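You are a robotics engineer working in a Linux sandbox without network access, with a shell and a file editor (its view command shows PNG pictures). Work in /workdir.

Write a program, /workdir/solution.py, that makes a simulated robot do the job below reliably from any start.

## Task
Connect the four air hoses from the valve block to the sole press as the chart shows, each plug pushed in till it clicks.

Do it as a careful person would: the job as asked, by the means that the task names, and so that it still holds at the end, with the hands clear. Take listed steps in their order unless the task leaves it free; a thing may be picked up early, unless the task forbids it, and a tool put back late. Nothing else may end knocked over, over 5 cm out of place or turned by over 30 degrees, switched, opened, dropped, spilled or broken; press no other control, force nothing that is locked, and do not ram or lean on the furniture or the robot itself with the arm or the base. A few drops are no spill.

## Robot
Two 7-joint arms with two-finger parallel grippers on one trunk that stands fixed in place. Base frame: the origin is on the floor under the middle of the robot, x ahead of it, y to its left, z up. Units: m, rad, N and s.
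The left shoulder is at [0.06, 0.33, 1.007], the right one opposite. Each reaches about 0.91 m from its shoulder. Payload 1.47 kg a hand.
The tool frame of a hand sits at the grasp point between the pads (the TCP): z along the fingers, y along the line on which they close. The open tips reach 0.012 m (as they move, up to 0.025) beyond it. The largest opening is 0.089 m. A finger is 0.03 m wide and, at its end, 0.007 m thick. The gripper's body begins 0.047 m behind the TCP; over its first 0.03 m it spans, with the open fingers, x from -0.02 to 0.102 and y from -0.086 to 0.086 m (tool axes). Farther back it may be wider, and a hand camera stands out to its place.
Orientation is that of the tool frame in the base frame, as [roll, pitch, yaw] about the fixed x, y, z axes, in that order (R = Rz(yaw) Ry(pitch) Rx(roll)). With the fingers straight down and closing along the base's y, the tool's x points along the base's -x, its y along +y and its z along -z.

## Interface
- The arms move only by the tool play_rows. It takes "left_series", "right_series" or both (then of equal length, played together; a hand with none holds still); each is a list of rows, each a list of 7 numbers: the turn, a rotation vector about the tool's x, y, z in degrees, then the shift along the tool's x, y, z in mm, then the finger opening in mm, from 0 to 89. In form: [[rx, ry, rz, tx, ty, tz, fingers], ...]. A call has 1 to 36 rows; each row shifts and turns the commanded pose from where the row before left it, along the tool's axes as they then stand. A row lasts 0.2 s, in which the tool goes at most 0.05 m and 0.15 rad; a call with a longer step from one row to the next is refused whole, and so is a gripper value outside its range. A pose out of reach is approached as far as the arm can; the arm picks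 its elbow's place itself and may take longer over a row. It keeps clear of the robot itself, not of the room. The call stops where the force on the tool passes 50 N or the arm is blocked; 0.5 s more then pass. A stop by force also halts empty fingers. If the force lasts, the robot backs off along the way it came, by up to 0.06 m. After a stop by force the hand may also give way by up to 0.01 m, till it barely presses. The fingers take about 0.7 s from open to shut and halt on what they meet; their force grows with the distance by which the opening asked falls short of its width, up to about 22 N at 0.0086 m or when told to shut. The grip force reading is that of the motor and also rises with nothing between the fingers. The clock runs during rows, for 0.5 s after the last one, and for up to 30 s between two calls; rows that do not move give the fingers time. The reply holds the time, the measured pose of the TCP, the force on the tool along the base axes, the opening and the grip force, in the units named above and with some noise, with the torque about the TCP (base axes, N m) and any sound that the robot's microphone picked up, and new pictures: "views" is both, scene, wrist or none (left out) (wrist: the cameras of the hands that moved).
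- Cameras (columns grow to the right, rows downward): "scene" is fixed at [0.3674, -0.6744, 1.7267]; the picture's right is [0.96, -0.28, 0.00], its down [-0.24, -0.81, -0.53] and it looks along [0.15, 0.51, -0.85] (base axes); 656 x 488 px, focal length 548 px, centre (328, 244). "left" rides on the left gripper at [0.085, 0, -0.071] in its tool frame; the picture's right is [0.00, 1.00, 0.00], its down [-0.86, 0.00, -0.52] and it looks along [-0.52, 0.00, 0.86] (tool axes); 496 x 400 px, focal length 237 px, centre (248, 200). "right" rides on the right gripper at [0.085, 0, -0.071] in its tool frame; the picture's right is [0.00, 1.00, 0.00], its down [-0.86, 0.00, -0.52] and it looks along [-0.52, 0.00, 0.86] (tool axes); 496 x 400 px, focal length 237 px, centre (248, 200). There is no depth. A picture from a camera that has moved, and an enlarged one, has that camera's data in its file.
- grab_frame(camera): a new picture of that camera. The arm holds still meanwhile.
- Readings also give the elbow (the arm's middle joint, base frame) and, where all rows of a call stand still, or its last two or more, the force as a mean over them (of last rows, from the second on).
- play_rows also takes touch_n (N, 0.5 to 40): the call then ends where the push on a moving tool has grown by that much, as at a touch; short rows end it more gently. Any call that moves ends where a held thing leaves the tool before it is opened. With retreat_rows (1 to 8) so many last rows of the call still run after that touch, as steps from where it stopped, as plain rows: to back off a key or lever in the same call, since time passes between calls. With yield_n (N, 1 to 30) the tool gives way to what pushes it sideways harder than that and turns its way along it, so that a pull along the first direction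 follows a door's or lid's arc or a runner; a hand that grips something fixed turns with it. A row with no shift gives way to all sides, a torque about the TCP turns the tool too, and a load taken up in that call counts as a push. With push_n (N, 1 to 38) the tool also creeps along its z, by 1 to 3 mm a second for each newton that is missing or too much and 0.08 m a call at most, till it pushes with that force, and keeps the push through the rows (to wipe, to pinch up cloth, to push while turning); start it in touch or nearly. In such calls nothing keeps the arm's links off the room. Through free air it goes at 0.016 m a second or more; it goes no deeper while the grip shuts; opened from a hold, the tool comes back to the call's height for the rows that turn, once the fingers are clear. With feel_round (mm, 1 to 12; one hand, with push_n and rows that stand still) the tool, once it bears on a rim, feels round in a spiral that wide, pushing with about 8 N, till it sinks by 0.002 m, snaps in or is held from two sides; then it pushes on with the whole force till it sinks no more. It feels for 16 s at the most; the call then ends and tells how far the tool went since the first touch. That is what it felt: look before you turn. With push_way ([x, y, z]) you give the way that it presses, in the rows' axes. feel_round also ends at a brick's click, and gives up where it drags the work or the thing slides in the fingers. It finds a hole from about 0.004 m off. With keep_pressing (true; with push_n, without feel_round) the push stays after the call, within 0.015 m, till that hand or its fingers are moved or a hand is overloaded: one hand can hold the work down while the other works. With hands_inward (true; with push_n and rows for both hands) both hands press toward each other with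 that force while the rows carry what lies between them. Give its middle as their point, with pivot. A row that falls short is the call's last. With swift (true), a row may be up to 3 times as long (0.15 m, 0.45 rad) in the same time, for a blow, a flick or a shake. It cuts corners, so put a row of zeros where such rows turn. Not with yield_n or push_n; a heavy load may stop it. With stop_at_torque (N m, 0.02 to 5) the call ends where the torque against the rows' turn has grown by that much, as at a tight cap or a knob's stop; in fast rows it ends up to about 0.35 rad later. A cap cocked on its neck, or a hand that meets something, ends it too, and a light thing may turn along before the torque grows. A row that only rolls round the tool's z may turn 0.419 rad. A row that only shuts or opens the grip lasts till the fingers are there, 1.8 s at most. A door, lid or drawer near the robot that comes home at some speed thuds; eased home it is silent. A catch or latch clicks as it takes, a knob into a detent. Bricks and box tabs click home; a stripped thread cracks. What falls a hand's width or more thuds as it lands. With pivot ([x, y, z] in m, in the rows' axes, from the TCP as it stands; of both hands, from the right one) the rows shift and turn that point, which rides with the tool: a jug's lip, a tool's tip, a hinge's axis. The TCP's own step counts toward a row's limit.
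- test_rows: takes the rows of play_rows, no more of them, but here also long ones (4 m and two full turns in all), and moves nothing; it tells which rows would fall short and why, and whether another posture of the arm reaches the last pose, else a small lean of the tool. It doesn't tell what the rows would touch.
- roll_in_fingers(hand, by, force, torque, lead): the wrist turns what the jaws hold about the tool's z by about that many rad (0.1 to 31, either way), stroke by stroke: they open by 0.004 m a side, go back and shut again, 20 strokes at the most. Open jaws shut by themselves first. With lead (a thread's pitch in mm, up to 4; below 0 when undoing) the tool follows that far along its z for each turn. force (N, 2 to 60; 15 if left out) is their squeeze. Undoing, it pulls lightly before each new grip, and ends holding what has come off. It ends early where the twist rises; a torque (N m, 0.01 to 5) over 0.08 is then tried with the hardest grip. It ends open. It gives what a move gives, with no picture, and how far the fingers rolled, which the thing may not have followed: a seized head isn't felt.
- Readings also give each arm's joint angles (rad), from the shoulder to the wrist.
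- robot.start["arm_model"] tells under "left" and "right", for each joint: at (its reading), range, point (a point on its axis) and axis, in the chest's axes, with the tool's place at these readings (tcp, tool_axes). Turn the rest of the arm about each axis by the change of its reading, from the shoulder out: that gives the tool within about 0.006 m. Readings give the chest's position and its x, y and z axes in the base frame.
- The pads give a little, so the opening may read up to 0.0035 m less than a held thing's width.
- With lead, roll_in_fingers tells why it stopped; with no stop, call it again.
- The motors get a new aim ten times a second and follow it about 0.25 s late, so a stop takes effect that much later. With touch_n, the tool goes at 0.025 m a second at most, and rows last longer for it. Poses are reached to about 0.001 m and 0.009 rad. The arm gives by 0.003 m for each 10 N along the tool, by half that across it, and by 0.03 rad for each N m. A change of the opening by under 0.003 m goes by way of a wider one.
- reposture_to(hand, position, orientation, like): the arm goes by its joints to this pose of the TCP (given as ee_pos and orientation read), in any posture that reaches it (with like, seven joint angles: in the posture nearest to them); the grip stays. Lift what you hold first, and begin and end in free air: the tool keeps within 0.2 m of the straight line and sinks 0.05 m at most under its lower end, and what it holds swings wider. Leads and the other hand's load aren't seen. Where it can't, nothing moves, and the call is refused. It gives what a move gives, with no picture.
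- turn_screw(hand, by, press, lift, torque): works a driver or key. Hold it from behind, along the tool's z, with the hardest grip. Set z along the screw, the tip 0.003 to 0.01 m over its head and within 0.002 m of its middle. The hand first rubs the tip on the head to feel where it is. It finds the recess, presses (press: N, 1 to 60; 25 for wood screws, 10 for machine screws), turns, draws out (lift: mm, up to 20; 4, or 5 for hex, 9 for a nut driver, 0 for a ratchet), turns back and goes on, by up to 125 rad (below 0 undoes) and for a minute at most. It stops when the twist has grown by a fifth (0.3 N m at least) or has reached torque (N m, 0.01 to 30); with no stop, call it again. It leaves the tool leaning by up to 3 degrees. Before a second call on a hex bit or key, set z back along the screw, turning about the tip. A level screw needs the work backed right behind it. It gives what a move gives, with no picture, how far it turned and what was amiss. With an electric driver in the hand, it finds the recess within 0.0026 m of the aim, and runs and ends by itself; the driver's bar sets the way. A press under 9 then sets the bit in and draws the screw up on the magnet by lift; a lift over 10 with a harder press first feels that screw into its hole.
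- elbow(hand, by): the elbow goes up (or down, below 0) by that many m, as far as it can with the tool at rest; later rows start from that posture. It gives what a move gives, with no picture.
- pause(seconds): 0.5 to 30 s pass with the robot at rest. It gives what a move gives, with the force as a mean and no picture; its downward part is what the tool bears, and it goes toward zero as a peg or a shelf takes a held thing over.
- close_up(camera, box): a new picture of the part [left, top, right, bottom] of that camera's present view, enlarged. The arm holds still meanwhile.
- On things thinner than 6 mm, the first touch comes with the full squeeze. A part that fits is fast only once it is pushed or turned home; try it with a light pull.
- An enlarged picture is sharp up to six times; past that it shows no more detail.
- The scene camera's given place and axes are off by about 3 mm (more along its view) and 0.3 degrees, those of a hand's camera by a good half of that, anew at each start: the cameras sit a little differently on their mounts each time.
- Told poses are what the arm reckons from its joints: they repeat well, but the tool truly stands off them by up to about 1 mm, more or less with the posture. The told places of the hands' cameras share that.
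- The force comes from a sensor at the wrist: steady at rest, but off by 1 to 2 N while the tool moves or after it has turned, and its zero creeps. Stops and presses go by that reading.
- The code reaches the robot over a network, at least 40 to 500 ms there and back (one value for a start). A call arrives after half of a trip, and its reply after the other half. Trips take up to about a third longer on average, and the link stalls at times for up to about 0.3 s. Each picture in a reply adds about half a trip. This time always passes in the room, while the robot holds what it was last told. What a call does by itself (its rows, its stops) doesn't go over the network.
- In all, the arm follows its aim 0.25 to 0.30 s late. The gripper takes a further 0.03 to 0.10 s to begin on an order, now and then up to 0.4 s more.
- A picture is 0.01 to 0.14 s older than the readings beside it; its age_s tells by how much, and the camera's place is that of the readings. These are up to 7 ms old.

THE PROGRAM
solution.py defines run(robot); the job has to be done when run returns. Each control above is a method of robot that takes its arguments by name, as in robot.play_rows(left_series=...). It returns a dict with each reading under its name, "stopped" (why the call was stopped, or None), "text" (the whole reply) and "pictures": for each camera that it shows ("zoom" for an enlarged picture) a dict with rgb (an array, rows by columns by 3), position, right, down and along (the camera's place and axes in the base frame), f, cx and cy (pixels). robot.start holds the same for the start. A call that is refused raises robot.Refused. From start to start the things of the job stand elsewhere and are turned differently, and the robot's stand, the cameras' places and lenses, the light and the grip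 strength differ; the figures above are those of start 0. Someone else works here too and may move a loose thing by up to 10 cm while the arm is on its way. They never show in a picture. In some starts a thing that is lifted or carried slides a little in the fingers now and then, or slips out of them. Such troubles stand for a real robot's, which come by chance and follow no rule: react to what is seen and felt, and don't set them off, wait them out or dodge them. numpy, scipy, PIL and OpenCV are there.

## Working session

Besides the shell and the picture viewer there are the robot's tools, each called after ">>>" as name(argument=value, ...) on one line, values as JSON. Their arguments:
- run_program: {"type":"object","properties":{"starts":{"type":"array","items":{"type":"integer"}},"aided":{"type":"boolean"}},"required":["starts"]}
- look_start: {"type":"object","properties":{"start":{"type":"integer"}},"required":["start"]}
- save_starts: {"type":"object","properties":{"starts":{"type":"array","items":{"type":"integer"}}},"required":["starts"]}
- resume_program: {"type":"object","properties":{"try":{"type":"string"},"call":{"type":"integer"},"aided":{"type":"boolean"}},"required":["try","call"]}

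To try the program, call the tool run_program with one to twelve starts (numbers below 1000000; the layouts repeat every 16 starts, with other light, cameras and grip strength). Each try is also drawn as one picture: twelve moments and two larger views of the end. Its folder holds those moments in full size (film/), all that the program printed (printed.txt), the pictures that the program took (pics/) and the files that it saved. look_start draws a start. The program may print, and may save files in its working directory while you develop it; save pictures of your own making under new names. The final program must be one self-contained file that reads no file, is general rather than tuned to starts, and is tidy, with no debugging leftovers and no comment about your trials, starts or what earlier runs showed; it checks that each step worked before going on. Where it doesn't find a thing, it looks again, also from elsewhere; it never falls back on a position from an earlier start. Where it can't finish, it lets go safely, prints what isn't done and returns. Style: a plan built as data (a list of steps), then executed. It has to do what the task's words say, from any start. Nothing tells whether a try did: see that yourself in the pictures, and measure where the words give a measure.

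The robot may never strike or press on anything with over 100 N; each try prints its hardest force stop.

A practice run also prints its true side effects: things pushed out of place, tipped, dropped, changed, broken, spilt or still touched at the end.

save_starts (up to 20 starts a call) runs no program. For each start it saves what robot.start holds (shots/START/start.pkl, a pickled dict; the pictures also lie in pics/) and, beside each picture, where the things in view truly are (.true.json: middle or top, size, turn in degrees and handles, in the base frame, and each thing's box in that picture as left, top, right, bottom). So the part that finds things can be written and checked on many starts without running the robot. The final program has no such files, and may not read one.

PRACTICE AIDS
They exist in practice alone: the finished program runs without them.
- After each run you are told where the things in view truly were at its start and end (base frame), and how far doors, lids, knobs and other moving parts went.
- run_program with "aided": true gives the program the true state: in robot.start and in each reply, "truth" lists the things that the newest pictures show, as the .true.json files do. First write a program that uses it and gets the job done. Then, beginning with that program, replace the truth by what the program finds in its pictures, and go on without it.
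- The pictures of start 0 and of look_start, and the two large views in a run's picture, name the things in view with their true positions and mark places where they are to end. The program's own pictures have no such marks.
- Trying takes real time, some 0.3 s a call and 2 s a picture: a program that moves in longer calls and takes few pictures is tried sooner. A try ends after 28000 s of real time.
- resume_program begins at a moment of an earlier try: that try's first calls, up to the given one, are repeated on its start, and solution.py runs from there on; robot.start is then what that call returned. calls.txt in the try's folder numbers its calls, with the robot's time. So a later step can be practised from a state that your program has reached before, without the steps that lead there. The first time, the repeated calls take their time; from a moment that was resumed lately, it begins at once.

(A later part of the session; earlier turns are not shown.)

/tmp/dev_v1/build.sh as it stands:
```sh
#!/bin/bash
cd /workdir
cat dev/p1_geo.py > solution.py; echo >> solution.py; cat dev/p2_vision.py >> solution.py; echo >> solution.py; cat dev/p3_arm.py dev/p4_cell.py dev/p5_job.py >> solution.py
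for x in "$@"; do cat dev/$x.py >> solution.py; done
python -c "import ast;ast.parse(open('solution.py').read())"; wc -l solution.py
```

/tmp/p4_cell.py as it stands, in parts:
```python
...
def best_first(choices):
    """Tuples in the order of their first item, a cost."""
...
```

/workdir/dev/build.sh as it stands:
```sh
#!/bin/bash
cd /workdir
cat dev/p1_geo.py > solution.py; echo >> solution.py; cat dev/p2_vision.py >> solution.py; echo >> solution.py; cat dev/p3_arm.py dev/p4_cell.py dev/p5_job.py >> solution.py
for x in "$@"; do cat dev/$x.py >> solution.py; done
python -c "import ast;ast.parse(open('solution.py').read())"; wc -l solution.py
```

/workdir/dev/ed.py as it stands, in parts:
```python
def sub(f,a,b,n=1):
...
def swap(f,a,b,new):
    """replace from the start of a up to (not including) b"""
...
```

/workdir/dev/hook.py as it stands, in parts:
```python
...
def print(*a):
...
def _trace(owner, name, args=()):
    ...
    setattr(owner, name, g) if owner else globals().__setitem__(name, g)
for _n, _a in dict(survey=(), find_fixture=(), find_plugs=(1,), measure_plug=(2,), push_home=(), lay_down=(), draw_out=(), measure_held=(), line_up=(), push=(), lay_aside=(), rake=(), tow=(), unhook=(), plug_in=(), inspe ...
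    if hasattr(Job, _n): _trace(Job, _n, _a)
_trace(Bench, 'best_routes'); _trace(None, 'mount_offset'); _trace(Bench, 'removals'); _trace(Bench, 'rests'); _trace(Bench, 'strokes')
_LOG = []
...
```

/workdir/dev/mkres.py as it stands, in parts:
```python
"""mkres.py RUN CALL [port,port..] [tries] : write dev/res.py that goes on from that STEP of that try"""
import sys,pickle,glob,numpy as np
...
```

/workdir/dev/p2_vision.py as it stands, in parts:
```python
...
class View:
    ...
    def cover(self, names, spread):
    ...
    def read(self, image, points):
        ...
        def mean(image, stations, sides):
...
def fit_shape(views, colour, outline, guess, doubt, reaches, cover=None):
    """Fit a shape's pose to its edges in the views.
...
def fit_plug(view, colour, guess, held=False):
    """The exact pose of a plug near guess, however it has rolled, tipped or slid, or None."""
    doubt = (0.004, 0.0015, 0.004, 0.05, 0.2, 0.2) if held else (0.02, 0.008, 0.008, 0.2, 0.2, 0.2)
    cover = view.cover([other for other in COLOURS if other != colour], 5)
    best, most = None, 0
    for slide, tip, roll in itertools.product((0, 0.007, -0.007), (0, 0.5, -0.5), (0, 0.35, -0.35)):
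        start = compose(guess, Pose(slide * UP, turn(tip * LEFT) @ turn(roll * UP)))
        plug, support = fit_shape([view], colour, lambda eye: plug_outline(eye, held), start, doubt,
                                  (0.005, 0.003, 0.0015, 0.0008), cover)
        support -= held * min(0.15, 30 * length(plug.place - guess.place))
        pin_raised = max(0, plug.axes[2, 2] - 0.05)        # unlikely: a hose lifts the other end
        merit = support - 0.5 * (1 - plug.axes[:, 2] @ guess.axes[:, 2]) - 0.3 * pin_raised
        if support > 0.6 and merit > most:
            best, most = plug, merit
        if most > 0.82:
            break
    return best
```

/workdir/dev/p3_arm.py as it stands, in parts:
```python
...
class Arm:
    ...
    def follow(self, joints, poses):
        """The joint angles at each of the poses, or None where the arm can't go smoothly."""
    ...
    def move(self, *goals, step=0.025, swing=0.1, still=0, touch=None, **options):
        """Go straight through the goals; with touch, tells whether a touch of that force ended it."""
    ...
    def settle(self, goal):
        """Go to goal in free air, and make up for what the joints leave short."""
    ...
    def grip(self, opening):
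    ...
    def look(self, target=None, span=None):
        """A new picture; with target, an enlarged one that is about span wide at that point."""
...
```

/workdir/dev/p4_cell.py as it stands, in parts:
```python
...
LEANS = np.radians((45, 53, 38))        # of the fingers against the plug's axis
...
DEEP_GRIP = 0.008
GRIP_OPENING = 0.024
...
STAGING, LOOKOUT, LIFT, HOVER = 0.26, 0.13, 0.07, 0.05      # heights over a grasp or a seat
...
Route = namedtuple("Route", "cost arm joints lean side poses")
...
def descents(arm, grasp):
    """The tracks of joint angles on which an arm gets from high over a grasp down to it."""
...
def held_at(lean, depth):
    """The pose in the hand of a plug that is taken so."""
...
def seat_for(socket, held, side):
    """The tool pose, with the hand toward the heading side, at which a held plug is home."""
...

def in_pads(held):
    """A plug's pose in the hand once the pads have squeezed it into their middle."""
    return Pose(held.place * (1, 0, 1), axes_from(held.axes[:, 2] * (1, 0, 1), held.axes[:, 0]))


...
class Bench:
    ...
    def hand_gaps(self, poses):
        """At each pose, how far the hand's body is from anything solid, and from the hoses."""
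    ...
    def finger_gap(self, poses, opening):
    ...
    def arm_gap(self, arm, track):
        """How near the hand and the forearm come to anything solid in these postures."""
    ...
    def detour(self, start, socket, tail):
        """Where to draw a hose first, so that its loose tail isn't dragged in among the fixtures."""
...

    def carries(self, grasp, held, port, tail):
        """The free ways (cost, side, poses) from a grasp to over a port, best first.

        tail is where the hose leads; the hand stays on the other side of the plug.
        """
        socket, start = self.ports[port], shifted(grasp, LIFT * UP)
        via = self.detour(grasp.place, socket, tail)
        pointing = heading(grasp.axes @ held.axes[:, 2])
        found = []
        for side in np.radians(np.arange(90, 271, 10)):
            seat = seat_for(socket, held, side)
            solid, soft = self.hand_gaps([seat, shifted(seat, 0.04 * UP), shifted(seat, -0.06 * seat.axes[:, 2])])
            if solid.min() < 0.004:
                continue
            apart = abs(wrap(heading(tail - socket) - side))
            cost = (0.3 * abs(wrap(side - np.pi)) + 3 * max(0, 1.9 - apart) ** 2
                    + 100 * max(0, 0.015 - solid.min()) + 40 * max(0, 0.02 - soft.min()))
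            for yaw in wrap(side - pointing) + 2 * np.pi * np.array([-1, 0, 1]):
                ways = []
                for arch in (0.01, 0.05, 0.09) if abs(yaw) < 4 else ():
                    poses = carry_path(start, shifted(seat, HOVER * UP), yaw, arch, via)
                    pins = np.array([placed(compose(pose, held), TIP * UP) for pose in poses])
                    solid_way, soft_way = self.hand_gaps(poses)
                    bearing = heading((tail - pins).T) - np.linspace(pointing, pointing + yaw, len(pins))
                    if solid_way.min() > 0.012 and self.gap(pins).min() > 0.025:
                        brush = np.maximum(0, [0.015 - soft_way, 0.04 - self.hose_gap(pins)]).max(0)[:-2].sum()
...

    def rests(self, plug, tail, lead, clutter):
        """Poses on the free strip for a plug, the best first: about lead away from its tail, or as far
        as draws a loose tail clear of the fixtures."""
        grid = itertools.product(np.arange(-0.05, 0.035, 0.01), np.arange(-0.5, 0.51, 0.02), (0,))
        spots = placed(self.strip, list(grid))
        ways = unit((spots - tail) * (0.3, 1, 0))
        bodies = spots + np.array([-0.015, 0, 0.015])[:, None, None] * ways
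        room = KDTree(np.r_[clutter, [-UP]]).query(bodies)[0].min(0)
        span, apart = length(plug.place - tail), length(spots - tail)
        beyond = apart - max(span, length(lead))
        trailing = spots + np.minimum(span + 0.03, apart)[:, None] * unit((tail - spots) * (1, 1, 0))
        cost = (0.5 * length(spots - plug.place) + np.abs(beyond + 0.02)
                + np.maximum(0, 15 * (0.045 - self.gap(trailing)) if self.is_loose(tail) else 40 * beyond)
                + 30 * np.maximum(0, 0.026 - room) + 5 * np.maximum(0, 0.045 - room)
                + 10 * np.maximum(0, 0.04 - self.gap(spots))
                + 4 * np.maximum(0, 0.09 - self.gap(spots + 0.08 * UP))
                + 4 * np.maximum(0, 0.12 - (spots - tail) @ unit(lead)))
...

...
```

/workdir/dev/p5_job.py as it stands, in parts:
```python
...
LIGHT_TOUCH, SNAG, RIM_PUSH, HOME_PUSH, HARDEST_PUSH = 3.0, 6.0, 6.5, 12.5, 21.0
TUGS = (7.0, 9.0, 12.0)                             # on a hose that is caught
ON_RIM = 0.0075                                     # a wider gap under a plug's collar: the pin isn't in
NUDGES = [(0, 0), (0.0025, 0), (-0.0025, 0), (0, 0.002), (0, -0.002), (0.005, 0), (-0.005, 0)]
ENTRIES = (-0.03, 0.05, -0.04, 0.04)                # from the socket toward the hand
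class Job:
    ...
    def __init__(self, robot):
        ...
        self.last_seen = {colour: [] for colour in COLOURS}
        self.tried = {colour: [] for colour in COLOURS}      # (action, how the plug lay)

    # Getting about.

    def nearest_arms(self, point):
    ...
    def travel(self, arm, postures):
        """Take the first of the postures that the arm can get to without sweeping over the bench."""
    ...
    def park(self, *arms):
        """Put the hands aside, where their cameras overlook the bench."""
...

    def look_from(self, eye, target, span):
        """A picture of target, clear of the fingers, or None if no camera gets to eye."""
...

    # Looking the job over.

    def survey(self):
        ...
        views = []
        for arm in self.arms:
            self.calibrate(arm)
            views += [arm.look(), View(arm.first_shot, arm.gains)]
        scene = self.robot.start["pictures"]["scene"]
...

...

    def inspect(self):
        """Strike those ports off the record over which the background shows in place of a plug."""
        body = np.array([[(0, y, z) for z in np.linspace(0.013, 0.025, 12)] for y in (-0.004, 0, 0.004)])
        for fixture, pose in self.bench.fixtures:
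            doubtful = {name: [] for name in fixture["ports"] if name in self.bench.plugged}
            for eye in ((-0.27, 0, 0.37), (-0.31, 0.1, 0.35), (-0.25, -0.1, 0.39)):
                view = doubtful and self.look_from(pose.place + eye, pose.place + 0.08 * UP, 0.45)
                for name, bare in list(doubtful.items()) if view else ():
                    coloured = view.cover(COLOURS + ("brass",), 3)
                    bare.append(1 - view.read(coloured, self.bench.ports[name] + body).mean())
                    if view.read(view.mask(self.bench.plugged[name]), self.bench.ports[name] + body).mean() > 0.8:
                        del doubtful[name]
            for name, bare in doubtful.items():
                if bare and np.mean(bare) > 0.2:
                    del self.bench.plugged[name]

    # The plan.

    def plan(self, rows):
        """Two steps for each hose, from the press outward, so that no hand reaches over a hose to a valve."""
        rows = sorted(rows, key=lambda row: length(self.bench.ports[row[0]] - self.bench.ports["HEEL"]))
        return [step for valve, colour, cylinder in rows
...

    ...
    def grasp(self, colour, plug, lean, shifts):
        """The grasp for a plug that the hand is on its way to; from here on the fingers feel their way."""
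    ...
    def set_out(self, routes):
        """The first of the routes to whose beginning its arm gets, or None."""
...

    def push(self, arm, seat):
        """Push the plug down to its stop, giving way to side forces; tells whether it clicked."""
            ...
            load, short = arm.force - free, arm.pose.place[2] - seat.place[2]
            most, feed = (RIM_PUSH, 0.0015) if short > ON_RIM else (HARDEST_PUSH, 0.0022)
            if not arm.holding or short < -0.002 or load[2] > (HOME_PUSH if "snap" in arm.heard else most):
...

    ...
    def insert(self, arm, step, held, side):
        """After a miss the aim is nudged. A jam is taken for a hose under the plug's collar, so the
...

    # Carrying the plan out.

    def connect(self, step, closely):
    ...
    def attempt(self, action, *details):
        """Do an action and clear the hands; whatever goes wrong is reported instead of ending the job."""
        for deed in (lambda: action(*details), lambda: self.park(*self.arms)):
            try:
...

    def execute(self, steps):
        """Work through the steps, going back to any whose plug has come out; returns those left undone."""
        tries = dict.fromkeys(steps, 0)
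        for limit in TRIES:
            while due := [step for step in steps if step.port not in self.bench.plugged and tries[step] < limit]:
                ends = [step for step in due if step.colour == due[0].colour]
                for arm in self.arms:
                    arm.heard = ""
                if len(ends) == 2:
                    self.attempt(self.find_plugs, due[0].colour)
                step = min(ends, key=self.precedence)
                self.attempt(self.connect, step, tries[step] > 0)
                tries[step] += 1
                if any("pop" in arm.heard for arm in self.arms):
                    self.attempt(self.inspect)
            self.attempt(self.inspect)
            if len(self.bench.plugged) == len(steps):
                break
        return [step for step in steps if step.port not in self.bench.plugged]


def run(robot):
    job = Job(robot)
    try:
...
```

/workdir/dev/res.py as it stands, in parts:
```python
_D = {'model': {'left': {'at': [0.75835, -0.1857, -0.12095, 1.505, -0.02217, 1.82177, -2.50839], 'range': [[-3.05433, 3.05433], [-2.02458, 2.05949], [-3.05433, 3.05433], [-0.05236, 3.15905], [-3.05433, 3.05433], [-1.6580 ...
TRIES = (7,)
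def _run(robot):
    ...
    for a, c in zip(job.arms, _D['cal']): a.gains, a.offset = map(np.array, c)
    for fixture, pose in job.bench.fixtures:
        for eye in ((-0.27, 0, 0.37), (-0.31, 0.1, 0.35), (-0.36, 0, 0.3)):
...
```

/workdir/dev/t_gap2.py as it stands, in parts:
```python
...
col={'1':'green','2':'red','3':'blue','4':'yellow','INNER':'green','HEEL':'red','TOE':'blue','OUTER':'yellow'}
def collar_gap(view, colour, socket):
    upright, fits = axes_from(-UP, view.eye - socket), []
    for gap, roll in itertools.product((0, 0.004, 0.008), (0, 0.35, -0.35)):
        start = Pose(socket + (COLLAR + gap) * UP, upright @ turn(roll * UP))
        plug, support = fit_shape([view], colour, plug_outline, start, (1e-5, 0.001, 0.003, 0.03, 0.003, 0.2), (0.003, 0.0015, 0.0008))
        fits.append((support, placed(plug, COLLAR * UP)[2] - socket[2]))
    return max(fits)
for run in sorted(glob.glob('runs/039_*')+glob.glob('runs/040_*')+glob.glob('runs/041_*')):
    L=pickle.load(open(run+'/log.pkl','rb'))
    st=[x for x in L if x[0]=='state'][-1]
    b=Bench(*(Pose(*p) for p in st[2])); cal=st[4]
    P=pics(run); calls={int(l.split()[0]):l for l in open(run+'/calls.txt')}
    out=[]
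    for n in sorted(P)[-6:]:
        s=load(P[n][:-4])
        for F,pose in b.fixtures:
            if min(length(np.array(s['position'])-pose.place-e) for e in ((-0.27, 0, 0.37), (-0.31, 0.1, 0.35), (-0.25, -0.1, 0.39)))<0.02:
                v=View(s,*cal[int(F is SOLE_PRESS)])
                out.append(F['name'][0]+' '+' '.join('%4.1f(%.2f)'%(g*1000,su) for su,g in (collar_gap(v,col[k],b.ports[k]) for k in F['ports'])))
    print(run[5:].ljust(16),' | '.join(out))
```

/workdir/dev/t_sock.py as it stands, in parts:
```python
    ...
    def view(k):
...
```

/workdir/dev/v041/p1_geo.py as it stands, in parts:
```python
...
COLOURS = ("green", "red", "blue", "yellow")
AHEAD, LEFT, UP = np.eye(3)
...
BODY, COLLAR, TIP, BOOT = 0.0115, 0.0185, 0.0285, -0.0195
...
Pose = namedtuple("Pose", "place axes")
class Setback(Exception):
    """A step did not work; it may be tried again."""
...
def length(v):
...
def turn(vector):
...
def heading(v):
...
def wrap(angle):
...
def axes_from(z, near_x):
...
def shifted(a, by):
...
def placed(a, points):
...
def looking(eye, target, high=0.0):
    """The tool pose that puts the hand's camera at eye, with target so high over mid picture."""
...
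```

```bash
cd /workdir; python - <<'EOF'
import sys; sys.path.insert(0,'dev')
from ed import *
sub('p2_vision','''        if support > 0.6 and merit > most:''','''        if support > 0.6 and merit > most and length(plug.place - guess.place) < 0.1:''')
open('dev/p2_vision.py','a').write('''

def collar_gap(view, colour, socket):
    """How far the collar of a plug in a socket stands over it; not a number if none can be made out."""
    upright, best, most = axes_from(-UP, view.eye - socket), np.nan, 0.65
    for gap, roll in itertools.product((0, 0.004, 0.008), (0, 0.35, -0.35)):
        start = Pose(socket + (COLLAR + gap) * UP, upright @ turn(roll * UP))
        plug, support = fit_shape([view], colour, plug_outline, start, (1e-5, 0.001, 0.003, 0.03, 0.003, 0.2),
                                  (0.003, 0.0015, 0.0008))
        if support > most:
            best, most = placed(plug, COLLAR * UP)[2] - socket[2], support
    return best


def bare_share(view, socket):
    """How much of the background shows where a plug in this socket would stand."""
    body = np.array([[(0, y, z) for z in np.linspace(0.013, 0.025, 12)] for y in (-0.004, 0, 0.004)])
    return 1 - view.read(view.cover(COLOURS + ("brass",), 3), socket + body).mean()
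''')
swap('p4_cell','    def carries(self','            for yaw in wrap(side','''    def seats(self, held, port, tail):
        """The sides (cost, side, seat) on which the hand has room with its plug in a port.

        tail is where the hose leads; the hand is best on the other side of the plug.
        """
        for side in np.radians(np.arange(90, 271, 10)):
            seat = seat_for(self.ports[port], held, side)
            solid, soft = self.hand_gaps([seat, shifted(seat, 0.04 * UP), backed_off(seat)])
            apart = abs(wrap(heading(tail - self.ports[port]) - side))
            if solid.min() >= 0.004:
                yield (0.3 * abs(wrap(side - np.pi)) + 3 * max(0, 1.9 - apart) ** 2
                       + 100 * max(0, 0.015 - solid.min()) + 40 * max(0, 0.02 - soft.min())), side, seat

    def carries(self, grasp, held, port, tail):
        """The free ways (cost, side, poses) from a grasp to over a port, best first."""
        start, via = shifted(grasp, LIFT * UP), self.detour(grasp.place, self.ports[port], tail)
        pointing = heading(grasp.axes @ held.axes[:, 2])
        found = []
        for cost, side, seat in self.seats(held, port, tail):
''')
sub('p4_cell','''def in_pads(held):''','''def backed_off(seat):
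    return shifted(seat, -0.06 * seat.axes[:, 2])


def in_pads(held):''')
sub('p4_cell','''    def rests(self, plug''','''    def returns(self, arms, port, tail):
        """The routes that bring open fingers back round a plug that is in its port, best first."""
        found = []
        for cost, side, seat in self.seats(held_at(LEANS[0], DEEP_GRIP), port, tail):
            poses = [backed_off(seat), seat]
            for arm in arms if self.finger_gap(poses, GRIP_OPENING) > 0.001 else ():
                found += [Route(cost + max(map(arm.strain, descent)), arm, descent[0], LEANS[0], side, poses)
                          for descent in descents(arm, poses[0])
                          if arm.follow(descent[-1], poses) and self.arm_gap(arm, descent) > 0.01]
        return best_first(found)

    def rests(self, plug''')
swap('p5_job','    def look_from(self','    # Looking the job over.','''    def camera_at(self, eye, target):
        """The arm that has brought its camera to eye, with target clear of the fingers, or None."""
        for arm, other in itertools.permutations(self.nearest_arms(target)):
            postures = arm.postures(looking(eye, target, 0.2))
            if postures:
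                self.park(other)
                if self.travel(arm, postures):
                    return arm
        return None

    def look_from(self, eye, target, span):
        arm = self.camera_at(eye, target)
        return arm and arm.look(target, span)

''')
swap('p5_job','    def inspect(self','    # The plan.','''    def inspect(self):
        """Look at the plugs that are in until each is seen to be home. One that stands higher than
        the others on its fixture is noted as proud, and one that is gone is struck off the record."""
        plugged, self.proud = self.bench.plugged, {}
        for fixture, pose in self.bench.fixtures:
            sockets = {name: self.bench.ports[name] for name in fixture["ports"] if name in plugged}
            least, bare = np.full(len(sockets), np.nan), []
            for eye in ((-0.33, 0, 0.33), (-0.31, 0.1, 0.35), (-0.25, -0.1, 0.39), (-0.27, 0, 0.37)):
                arm = not np.all(least < PROUD) and self.camera_at(pose.place + eye, pose.place + 0.08 * UP)
                if arm:
                    views = {name: arm.look(socket + 0.01 * UP, 0.11) for name, socket in sockets.items()}
                    gaps = [collar_gap(views[name], plugged[name], socket) for name, socket in sockets.items()]
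                    least = np.fmin(least, gaps - np.nanmedian(gaps + [0]))
                    bare.append([bare_share(views[name], socket) for name, socket in sockets.items()])
            for name, gap, shares in zip(sockets, least, zip(*bare)):
                if gap >= PROUD:
                    self.proud[name] = gap
                elif np.isnan(gap) and np.mean(shares) > 0.2:
                    del plugged[name]

''')
sub('p5_job','''ON_RIM = 0.0075                                     # a wider gap under a plug's collar: the pin isn't in
''','''PROUD, ON_RIM = 0.0025, 0.0075                      # gaps under a plug's collar: not home, and the pin not in
''')
sub('p5_job','''      # (action, how the plug lay)
''','''      # (action, how the plug lay)
        self.proud = {}                                      # port: the gap under its plug's collar
''')
sub('p5_job','''    # Carrying the plan out.
''','''    def press_again(self, step):
        """Push a plug back home that its hose has drawn part of the way out."""
        route = self.set_out(self.bench.returns(self.arms, step.port, self.bench.ports[step.mate]))
        if not route:
            raise Setback(f"no hand can get at the plug in {step.port}")
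        arm, seat = route.arm, route.poses[-1]
        grasp, arm.opening = shifted(seat, self.proud[step.port] * UP), GRIP_OPENING
        if arm.move(backed_off(grasp), grasp, touch=SNAG):
            raise Setback(f"something is in the way of the {arm.name} hand")
        arm.settle(grasp)
        arm.grip(0)
        self.push(arm, seat, HOME_PUSH)

    # Carrying the plan out.
''')
sub('p5_job','def push(self, arm, seat):','def push(self, arm, seat, hardest=HARDEST_PUSH):')
sub('p5_job','else (HARDEST_PUSH, 0.0022)','else (hardest, 0.0022)')
swap('p5_job','    def execute(self','def run(robot)','''    def execute(self, steps):
        """Work through the steps, going back to any whose plug has come loose; returns those left undone."""
        tries, undone = dict.fromkeys(steps, 0), steps
        for limit in TRIES:
            for step in [step for step in undone if step.port in self.proud]:
                self.attempt(self.press_again, step)
            while due := [step for step in steps if step.port not in self.bench.plugged and tries[step] < limit]:
                ends = [step for step in due if step.colour == due[0].colour]
                if len(ends) == 2:
                    self.attempt(self.find_plugs, due[0].colour)
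                step = min(ends, key=self.precedence)
                self.attempt(self.connect, step, tries[step] > 0)
                tries[step] += 1
                if any("pop" in arm.heard for arm in self.arms):
                    self.attempt(self.inspect)
            self.attempt(self.inspect)
            undone = [step for step in steps if step.port not in self.bench.plugged or step.port in self.proud]
            if not undone:
                break
        return undone


''')
sub('p5_job','''        for deed in (lambda: action''','''        for arm in self.arms:
            arm.heard = ""
        for deed in (lambda: action''')
sub('hook',"inspect=()).items()","inspect=(), press_again=(1,)).items()")
sub('hook',"_trace(Bench, 'best_routes');","_trace(Bench, 'best_routes'); _trace(Bench, 'returns'); _trace(None, 'collar_gap', (1,));")
s=open('dev/res.py').read()
s=s[:s.index("    for fixture, pose in job.bench.fixtures:")].replace("TRIES = (7,)","")+'''    job.bench.plugged['1'] = 'green'
    steps = job.plan([('1','green','INNER'),('2','red','HEEL'),('3','blue','TOE'),('4','yellow','OUTER')])
    print(job.execute(steps))
'''
open('dev/res.py','w').write(s)
EOF
cat dev/ed.py; sed -n '/def seats/,/def routes/p' dev/p4_cell.py; bash dev/build.sh hook res
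```

```text
def sub(f,a,b,n=1):
    f='/workdir/dev/'+f+'.py';s=open(f).read(); assert s.count(a)>=1,(f,a); open(f,'w').write(s.replace(a,b,n))
def swap(f,a,b,new):
    """replace from the start of a up to (not including) b"""
    f='/workdir/dev/'+f+'.py';s=open(f).read();i=s.index(a);j=s.index(b,i+1) if b else len(s);open(f,'w').write(s[:i]+new+s[j:])
    def seats(self, held, port, tail):
        """The sides (cost, side, seat) on which the hand has room with its plug in a port.

        tail is where the hose leads; the hand is best on the other side of the plug.
        """
        for side in np.radians(np.arange(90, 271, 10)):
            seat = seat_for(self.ports[port], held, side)
            solid, soft = self.hand_gaps([seat, shifted(seat, 0.04 * UP), backed_off(seat)])
            apart = abs(wrap(heading(tail - self.ports[port]) - side))
            if solid.min() >= 0.004:
                yield (0.3 * abs(wrap(side - np.pi)) + 3 * max(0, 1.9 - apart) ** 2
                       + 100 * max(0, 0.015 - solid.min()) + 40 * max(0, 0.02 - soft.min())), side, seat

    def carries(self, grasp, held, port, tail):
        """The free ways (cost, side, poses) from a grasp to over a port, best first."""
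        start, via = shifted(grasp, LIFT * UP), self.detour(grasp.place, self.ports[port], tail)
        pointing = heading(grasp.axes @ held.axes[:, 2])
        found = []
        for cost, side, seat in self.seats(held, port, tail):
            for yaw in wrap(side - pointing) + 2 * np.pi * np.array([-1, 0, 1]):
                ways = []
                for arch in (0.01, 0.05, 0.09) if abs(yaw) < 4 else ():
                    poses = carry_path(start, shifted(seat, HOVER * UP), yaw, arch, via)
                    pins = np.array([placed(compose(pose, held), TIP * UP) for pose in poses])
                    solid_way, soft_way = self.hand_gaps(poses)
                    bearing = heading((tail - pins).T) - np.linspace(pointing, pointing + yaw, len(pins))
                    if solid_way.min() > 0.012 and self.gap(pins).min() > 0.025:
                        brush = np.maximum(0, [0.015 - soft_way, 0.04 - self.hose_gap(pins)]).max(0)[:-2].sum()
                        kink = max(0, 0.8 - np.abs(wrap(bearing[len(pins) // 3:])).min())
                        ways.append((cost + 0.2 * abs(yaw) + 5 * arch + 10 * brush + 4 * kink, side, poses))
                found += best_first(ways)[:1]
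        return best_first(found)

    def routes(self, arm, descent, lean, carries):
1825 solution.py
```

>>> resume_program(try="041_start65", call=372)

```text
start 65: the program ran to its end; ended at 806 s after 63 calls; force stops 0; side effects: none; picture: runs/050_start65/film.png
truly, at the start (base frame, m): green air hose middle [0.45, -0.089, 0.743]; green hose plug middle [0.449, 0.178, 0.747], turned -3.0 degrees; green hose plug middle [0.454, -0.357, 0.747], turned 2.0 degrees; red air hose middle [0.55, 0.031, 0.743]; red hose plug middle [0.551, 0.229, 0.747], turned -143.0 degrees; red hose plug middle [0.55, -0.167, 0.747], turned -121.0 degrees; blue air hose middle [0.471, -0.182, 0.743]; blue hose plug middle [0.488, 0.115, 0.747], turned 167.0 degrees; blue hose plug middle [0.454, -0.48, 0.747], turned 168.0 degrees; yellow air hose middle [0.511, -0.204, 0.743]; yellow hose plug middle [0.51, 0.003, 0.747], turned -137.0 degrees; yellow hose plug middle [0.511, -0.412, 0.747], turned -150.0 degrees
truly, at the end (base frame, m): green air hose middle [0.731, -0.021, 0.878]; green hose plug middle [0.655, 0.189, 0.81], turned 92.0 degrees; green hose plug middle [0.799, -0.239, 0.827], turned -158.0 degrees; red air hose middle [0.718, 0.054, 0.88]; red hose plug middle [0.654, 0.14, 0.81], turned -47.0 degrees; red hose plug middle [0.71, -0.067, 0.826], turned -87.0 degrees; blue air hose middle [0.645, -0.156, 0.841]; blue hose plug middle [0.654, 0.089, 0.81], turned 36.0 degrees; blue hose plug middle [0.713, -0.382, 0.827], turned -126.0 degrees; yellow air hose middle [0.653, -0.094, 0.902]; yellow hose plug middle [0.655, 0.04, 0.811], turned -40.0 degrees; yellow hose plug middle [0.621, -0.239, 0.828], turned -130.0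 degrees
[]
calls 63 clock 806.1 real 72
```

```bash
cd /workdir; cut -c1-200 runs/050_start65/trace.txt
```

```text
  #5 t=696 collar_gap green -> -0.0008
  #5 t=696 collar_gap red -> -0.0015
  #5 t=696 collar_gap blue -> -0.0012
  #5 t=696 collar_gap yellow -> 0.0020
  #10 t=702 collar_gap green -> 0.0016
  #10 t=702 collar_gap red -> 0.0007
  #10 t=702 collar_gap blue -> 0.0008
  #10 t=702 collar_gap yellow -> 0.0043
  #15 t=705 collar_gap green -> 0.0006
  #15 t=705 collar_gap red -> 0.0000
  #15 t=705 collar_gap blue -> 0.0001
  #15 t=705 collar_gap yellow -> 0.0034
  #20 t=707 collar_gap green -> 0.0011
  #20 t=707 collar_gap red -> 0.0004
  #20 t=707 collar_gap blue -> 0.0007
  #20 t=707 collar_gap yellow -> 0.0042
  #26 t=717 collar_gap green -> -0.0005
  #26 t=717 collar_gap yellow -> 0.0021
  #26 t=717 collar_gap red -> -0.0002
  #26 t=717 collar_gap blue -> -0.0008
  #26 t=717 inspect -> None
   #27 play_rows None  ["right hand out of reach, approached as far as the arm can: row 4 (row 4: the arm would meet the robot's body; short by 0.006 m and 0.0 rad)"]
  #28 t=725 returns -> [R(right c0.7 l45 s170), R(left c0.7 l45 s170), R(left c0.7 l45 s180), R(right c0.7 l45 s180)]
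   #34 grip right 0 [0.6342 0.0434 0.8228] w 0.0139 28.5 q [ 0.85  0.7  -0.21  1.68 -1.11  0.52 -1.32]
      aim-pose [ 0.2 -0.1 -0.2] pos [0.6343 0.0434 0.8228] F [-1.26  0.16  0.13] w 0.0139 27.8
      aim-pose [ 0.3 -0.2 -3.1] pos [0.6342 0.0435 0.8227] F [-3.35 -1.21  3.11] w 0.0139 28.1
      aim-pose [-0.8 -1.1 -5.2] pos [0.6341 0.0436 0.8226] F [-2.79 -1.57  5.12] w 0.0139 27.4
      aim-pose [-1.6 -1.8 -7.3] pos [0.6339 0.0434 0.8225] F [-0.27  0.17  6.24] w 0.0139 28.1
      aim-pose [-1.7 -2.1 -9.3] pos [0.6338 0.0434 0.8223] F [-1.19 -0.27  8.84] w 0.0139 27.9
      aim-pose [-2.1 -2.9 -9.6] pos [0.6337 0.0437 0.8204] F [-1.01 -0.68  9.03] w 0.0139 28.2
      aim-pose [ -2.3  -3.2 -10.9] pos [0.6335 0.0434 0.8195] F [-0.98 -0.27 10.58] w 0.0139 27.7
      aim-pose [ -2.6  -3.6 -12.9] pos [0.6334 0.0433 0.8193] F [-2.21 -0.4  13.21] w 0.0139 28.1
      aim-pose [-1.  -2.4 -4.1] pos [0.6337 0.0434 0.8196] F [1.02 1.49 2.75] w 0.0139 27.9
      aim-pose [-0.1 -1.9 -2.3] pos [0.6339 0.0435 0.8197] F [-0.07  1.5   2.77] w 0.0139 27.3
      aim-pose [ 0.6 -1.3 -0.6] pos [0.634  0.0436 0.8198] F [-2.02  1.01  1.42] w 0.0139 28.1
  #45 t=763 push -> False
  #45 t=763 press_again [yellow, 4, OUTER] -> None
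   #46 grip right 0.024 [0.6344 0.0431 0.8199] w 0.024 0.1 q [ 0.85  0.7  -0.21  1.68 -1.12  0.51 -1.31]
  #54 t=783 collar_gap green -> -0.0003
  #54 t=783 collar_gap red -> -0.0010
  #54 t=783 collar_gap blue -> -0.0008
  #54 t=783 collar_gap yellow -> -0.0002
  #61 t=798 collar_gap green -> -0.0006
  #61 t=798 collar_gap yellow -> 0.0020
  #61 t=798 collar_gap red -> -0.0003
  #61 t=798 collar_gap blue -> -0.0006
  #61 t=798 inspect -> None
   #62 play_rows None  ["right hand out of reach, approached as far as the arm can: row 4 (row 4: the arm would meet the robot's body; short by 0.005 m and 0.0 rad)"]
[]
calls 63 clock 806.1 real 72
```

```bash
cd /workdir; python - <<'EOF'
import sys; sys.path.insert(0,'dev')
from ed import *
sub('p5_job','PROUD, ON_RIM = 0.0025, 0.0075 ','PROUD, ON_RIM = 0.002, 0.0075  ')
sub('p5_job','((-0.33, 0, 0.33), (-0.31, 0.1, 0.35)','((-0.33, 0, 0.35), (-0.31, 0.1, 0.35)')
EOF
bash dev/build.sh hook
```

```text
1814 solution.py
```

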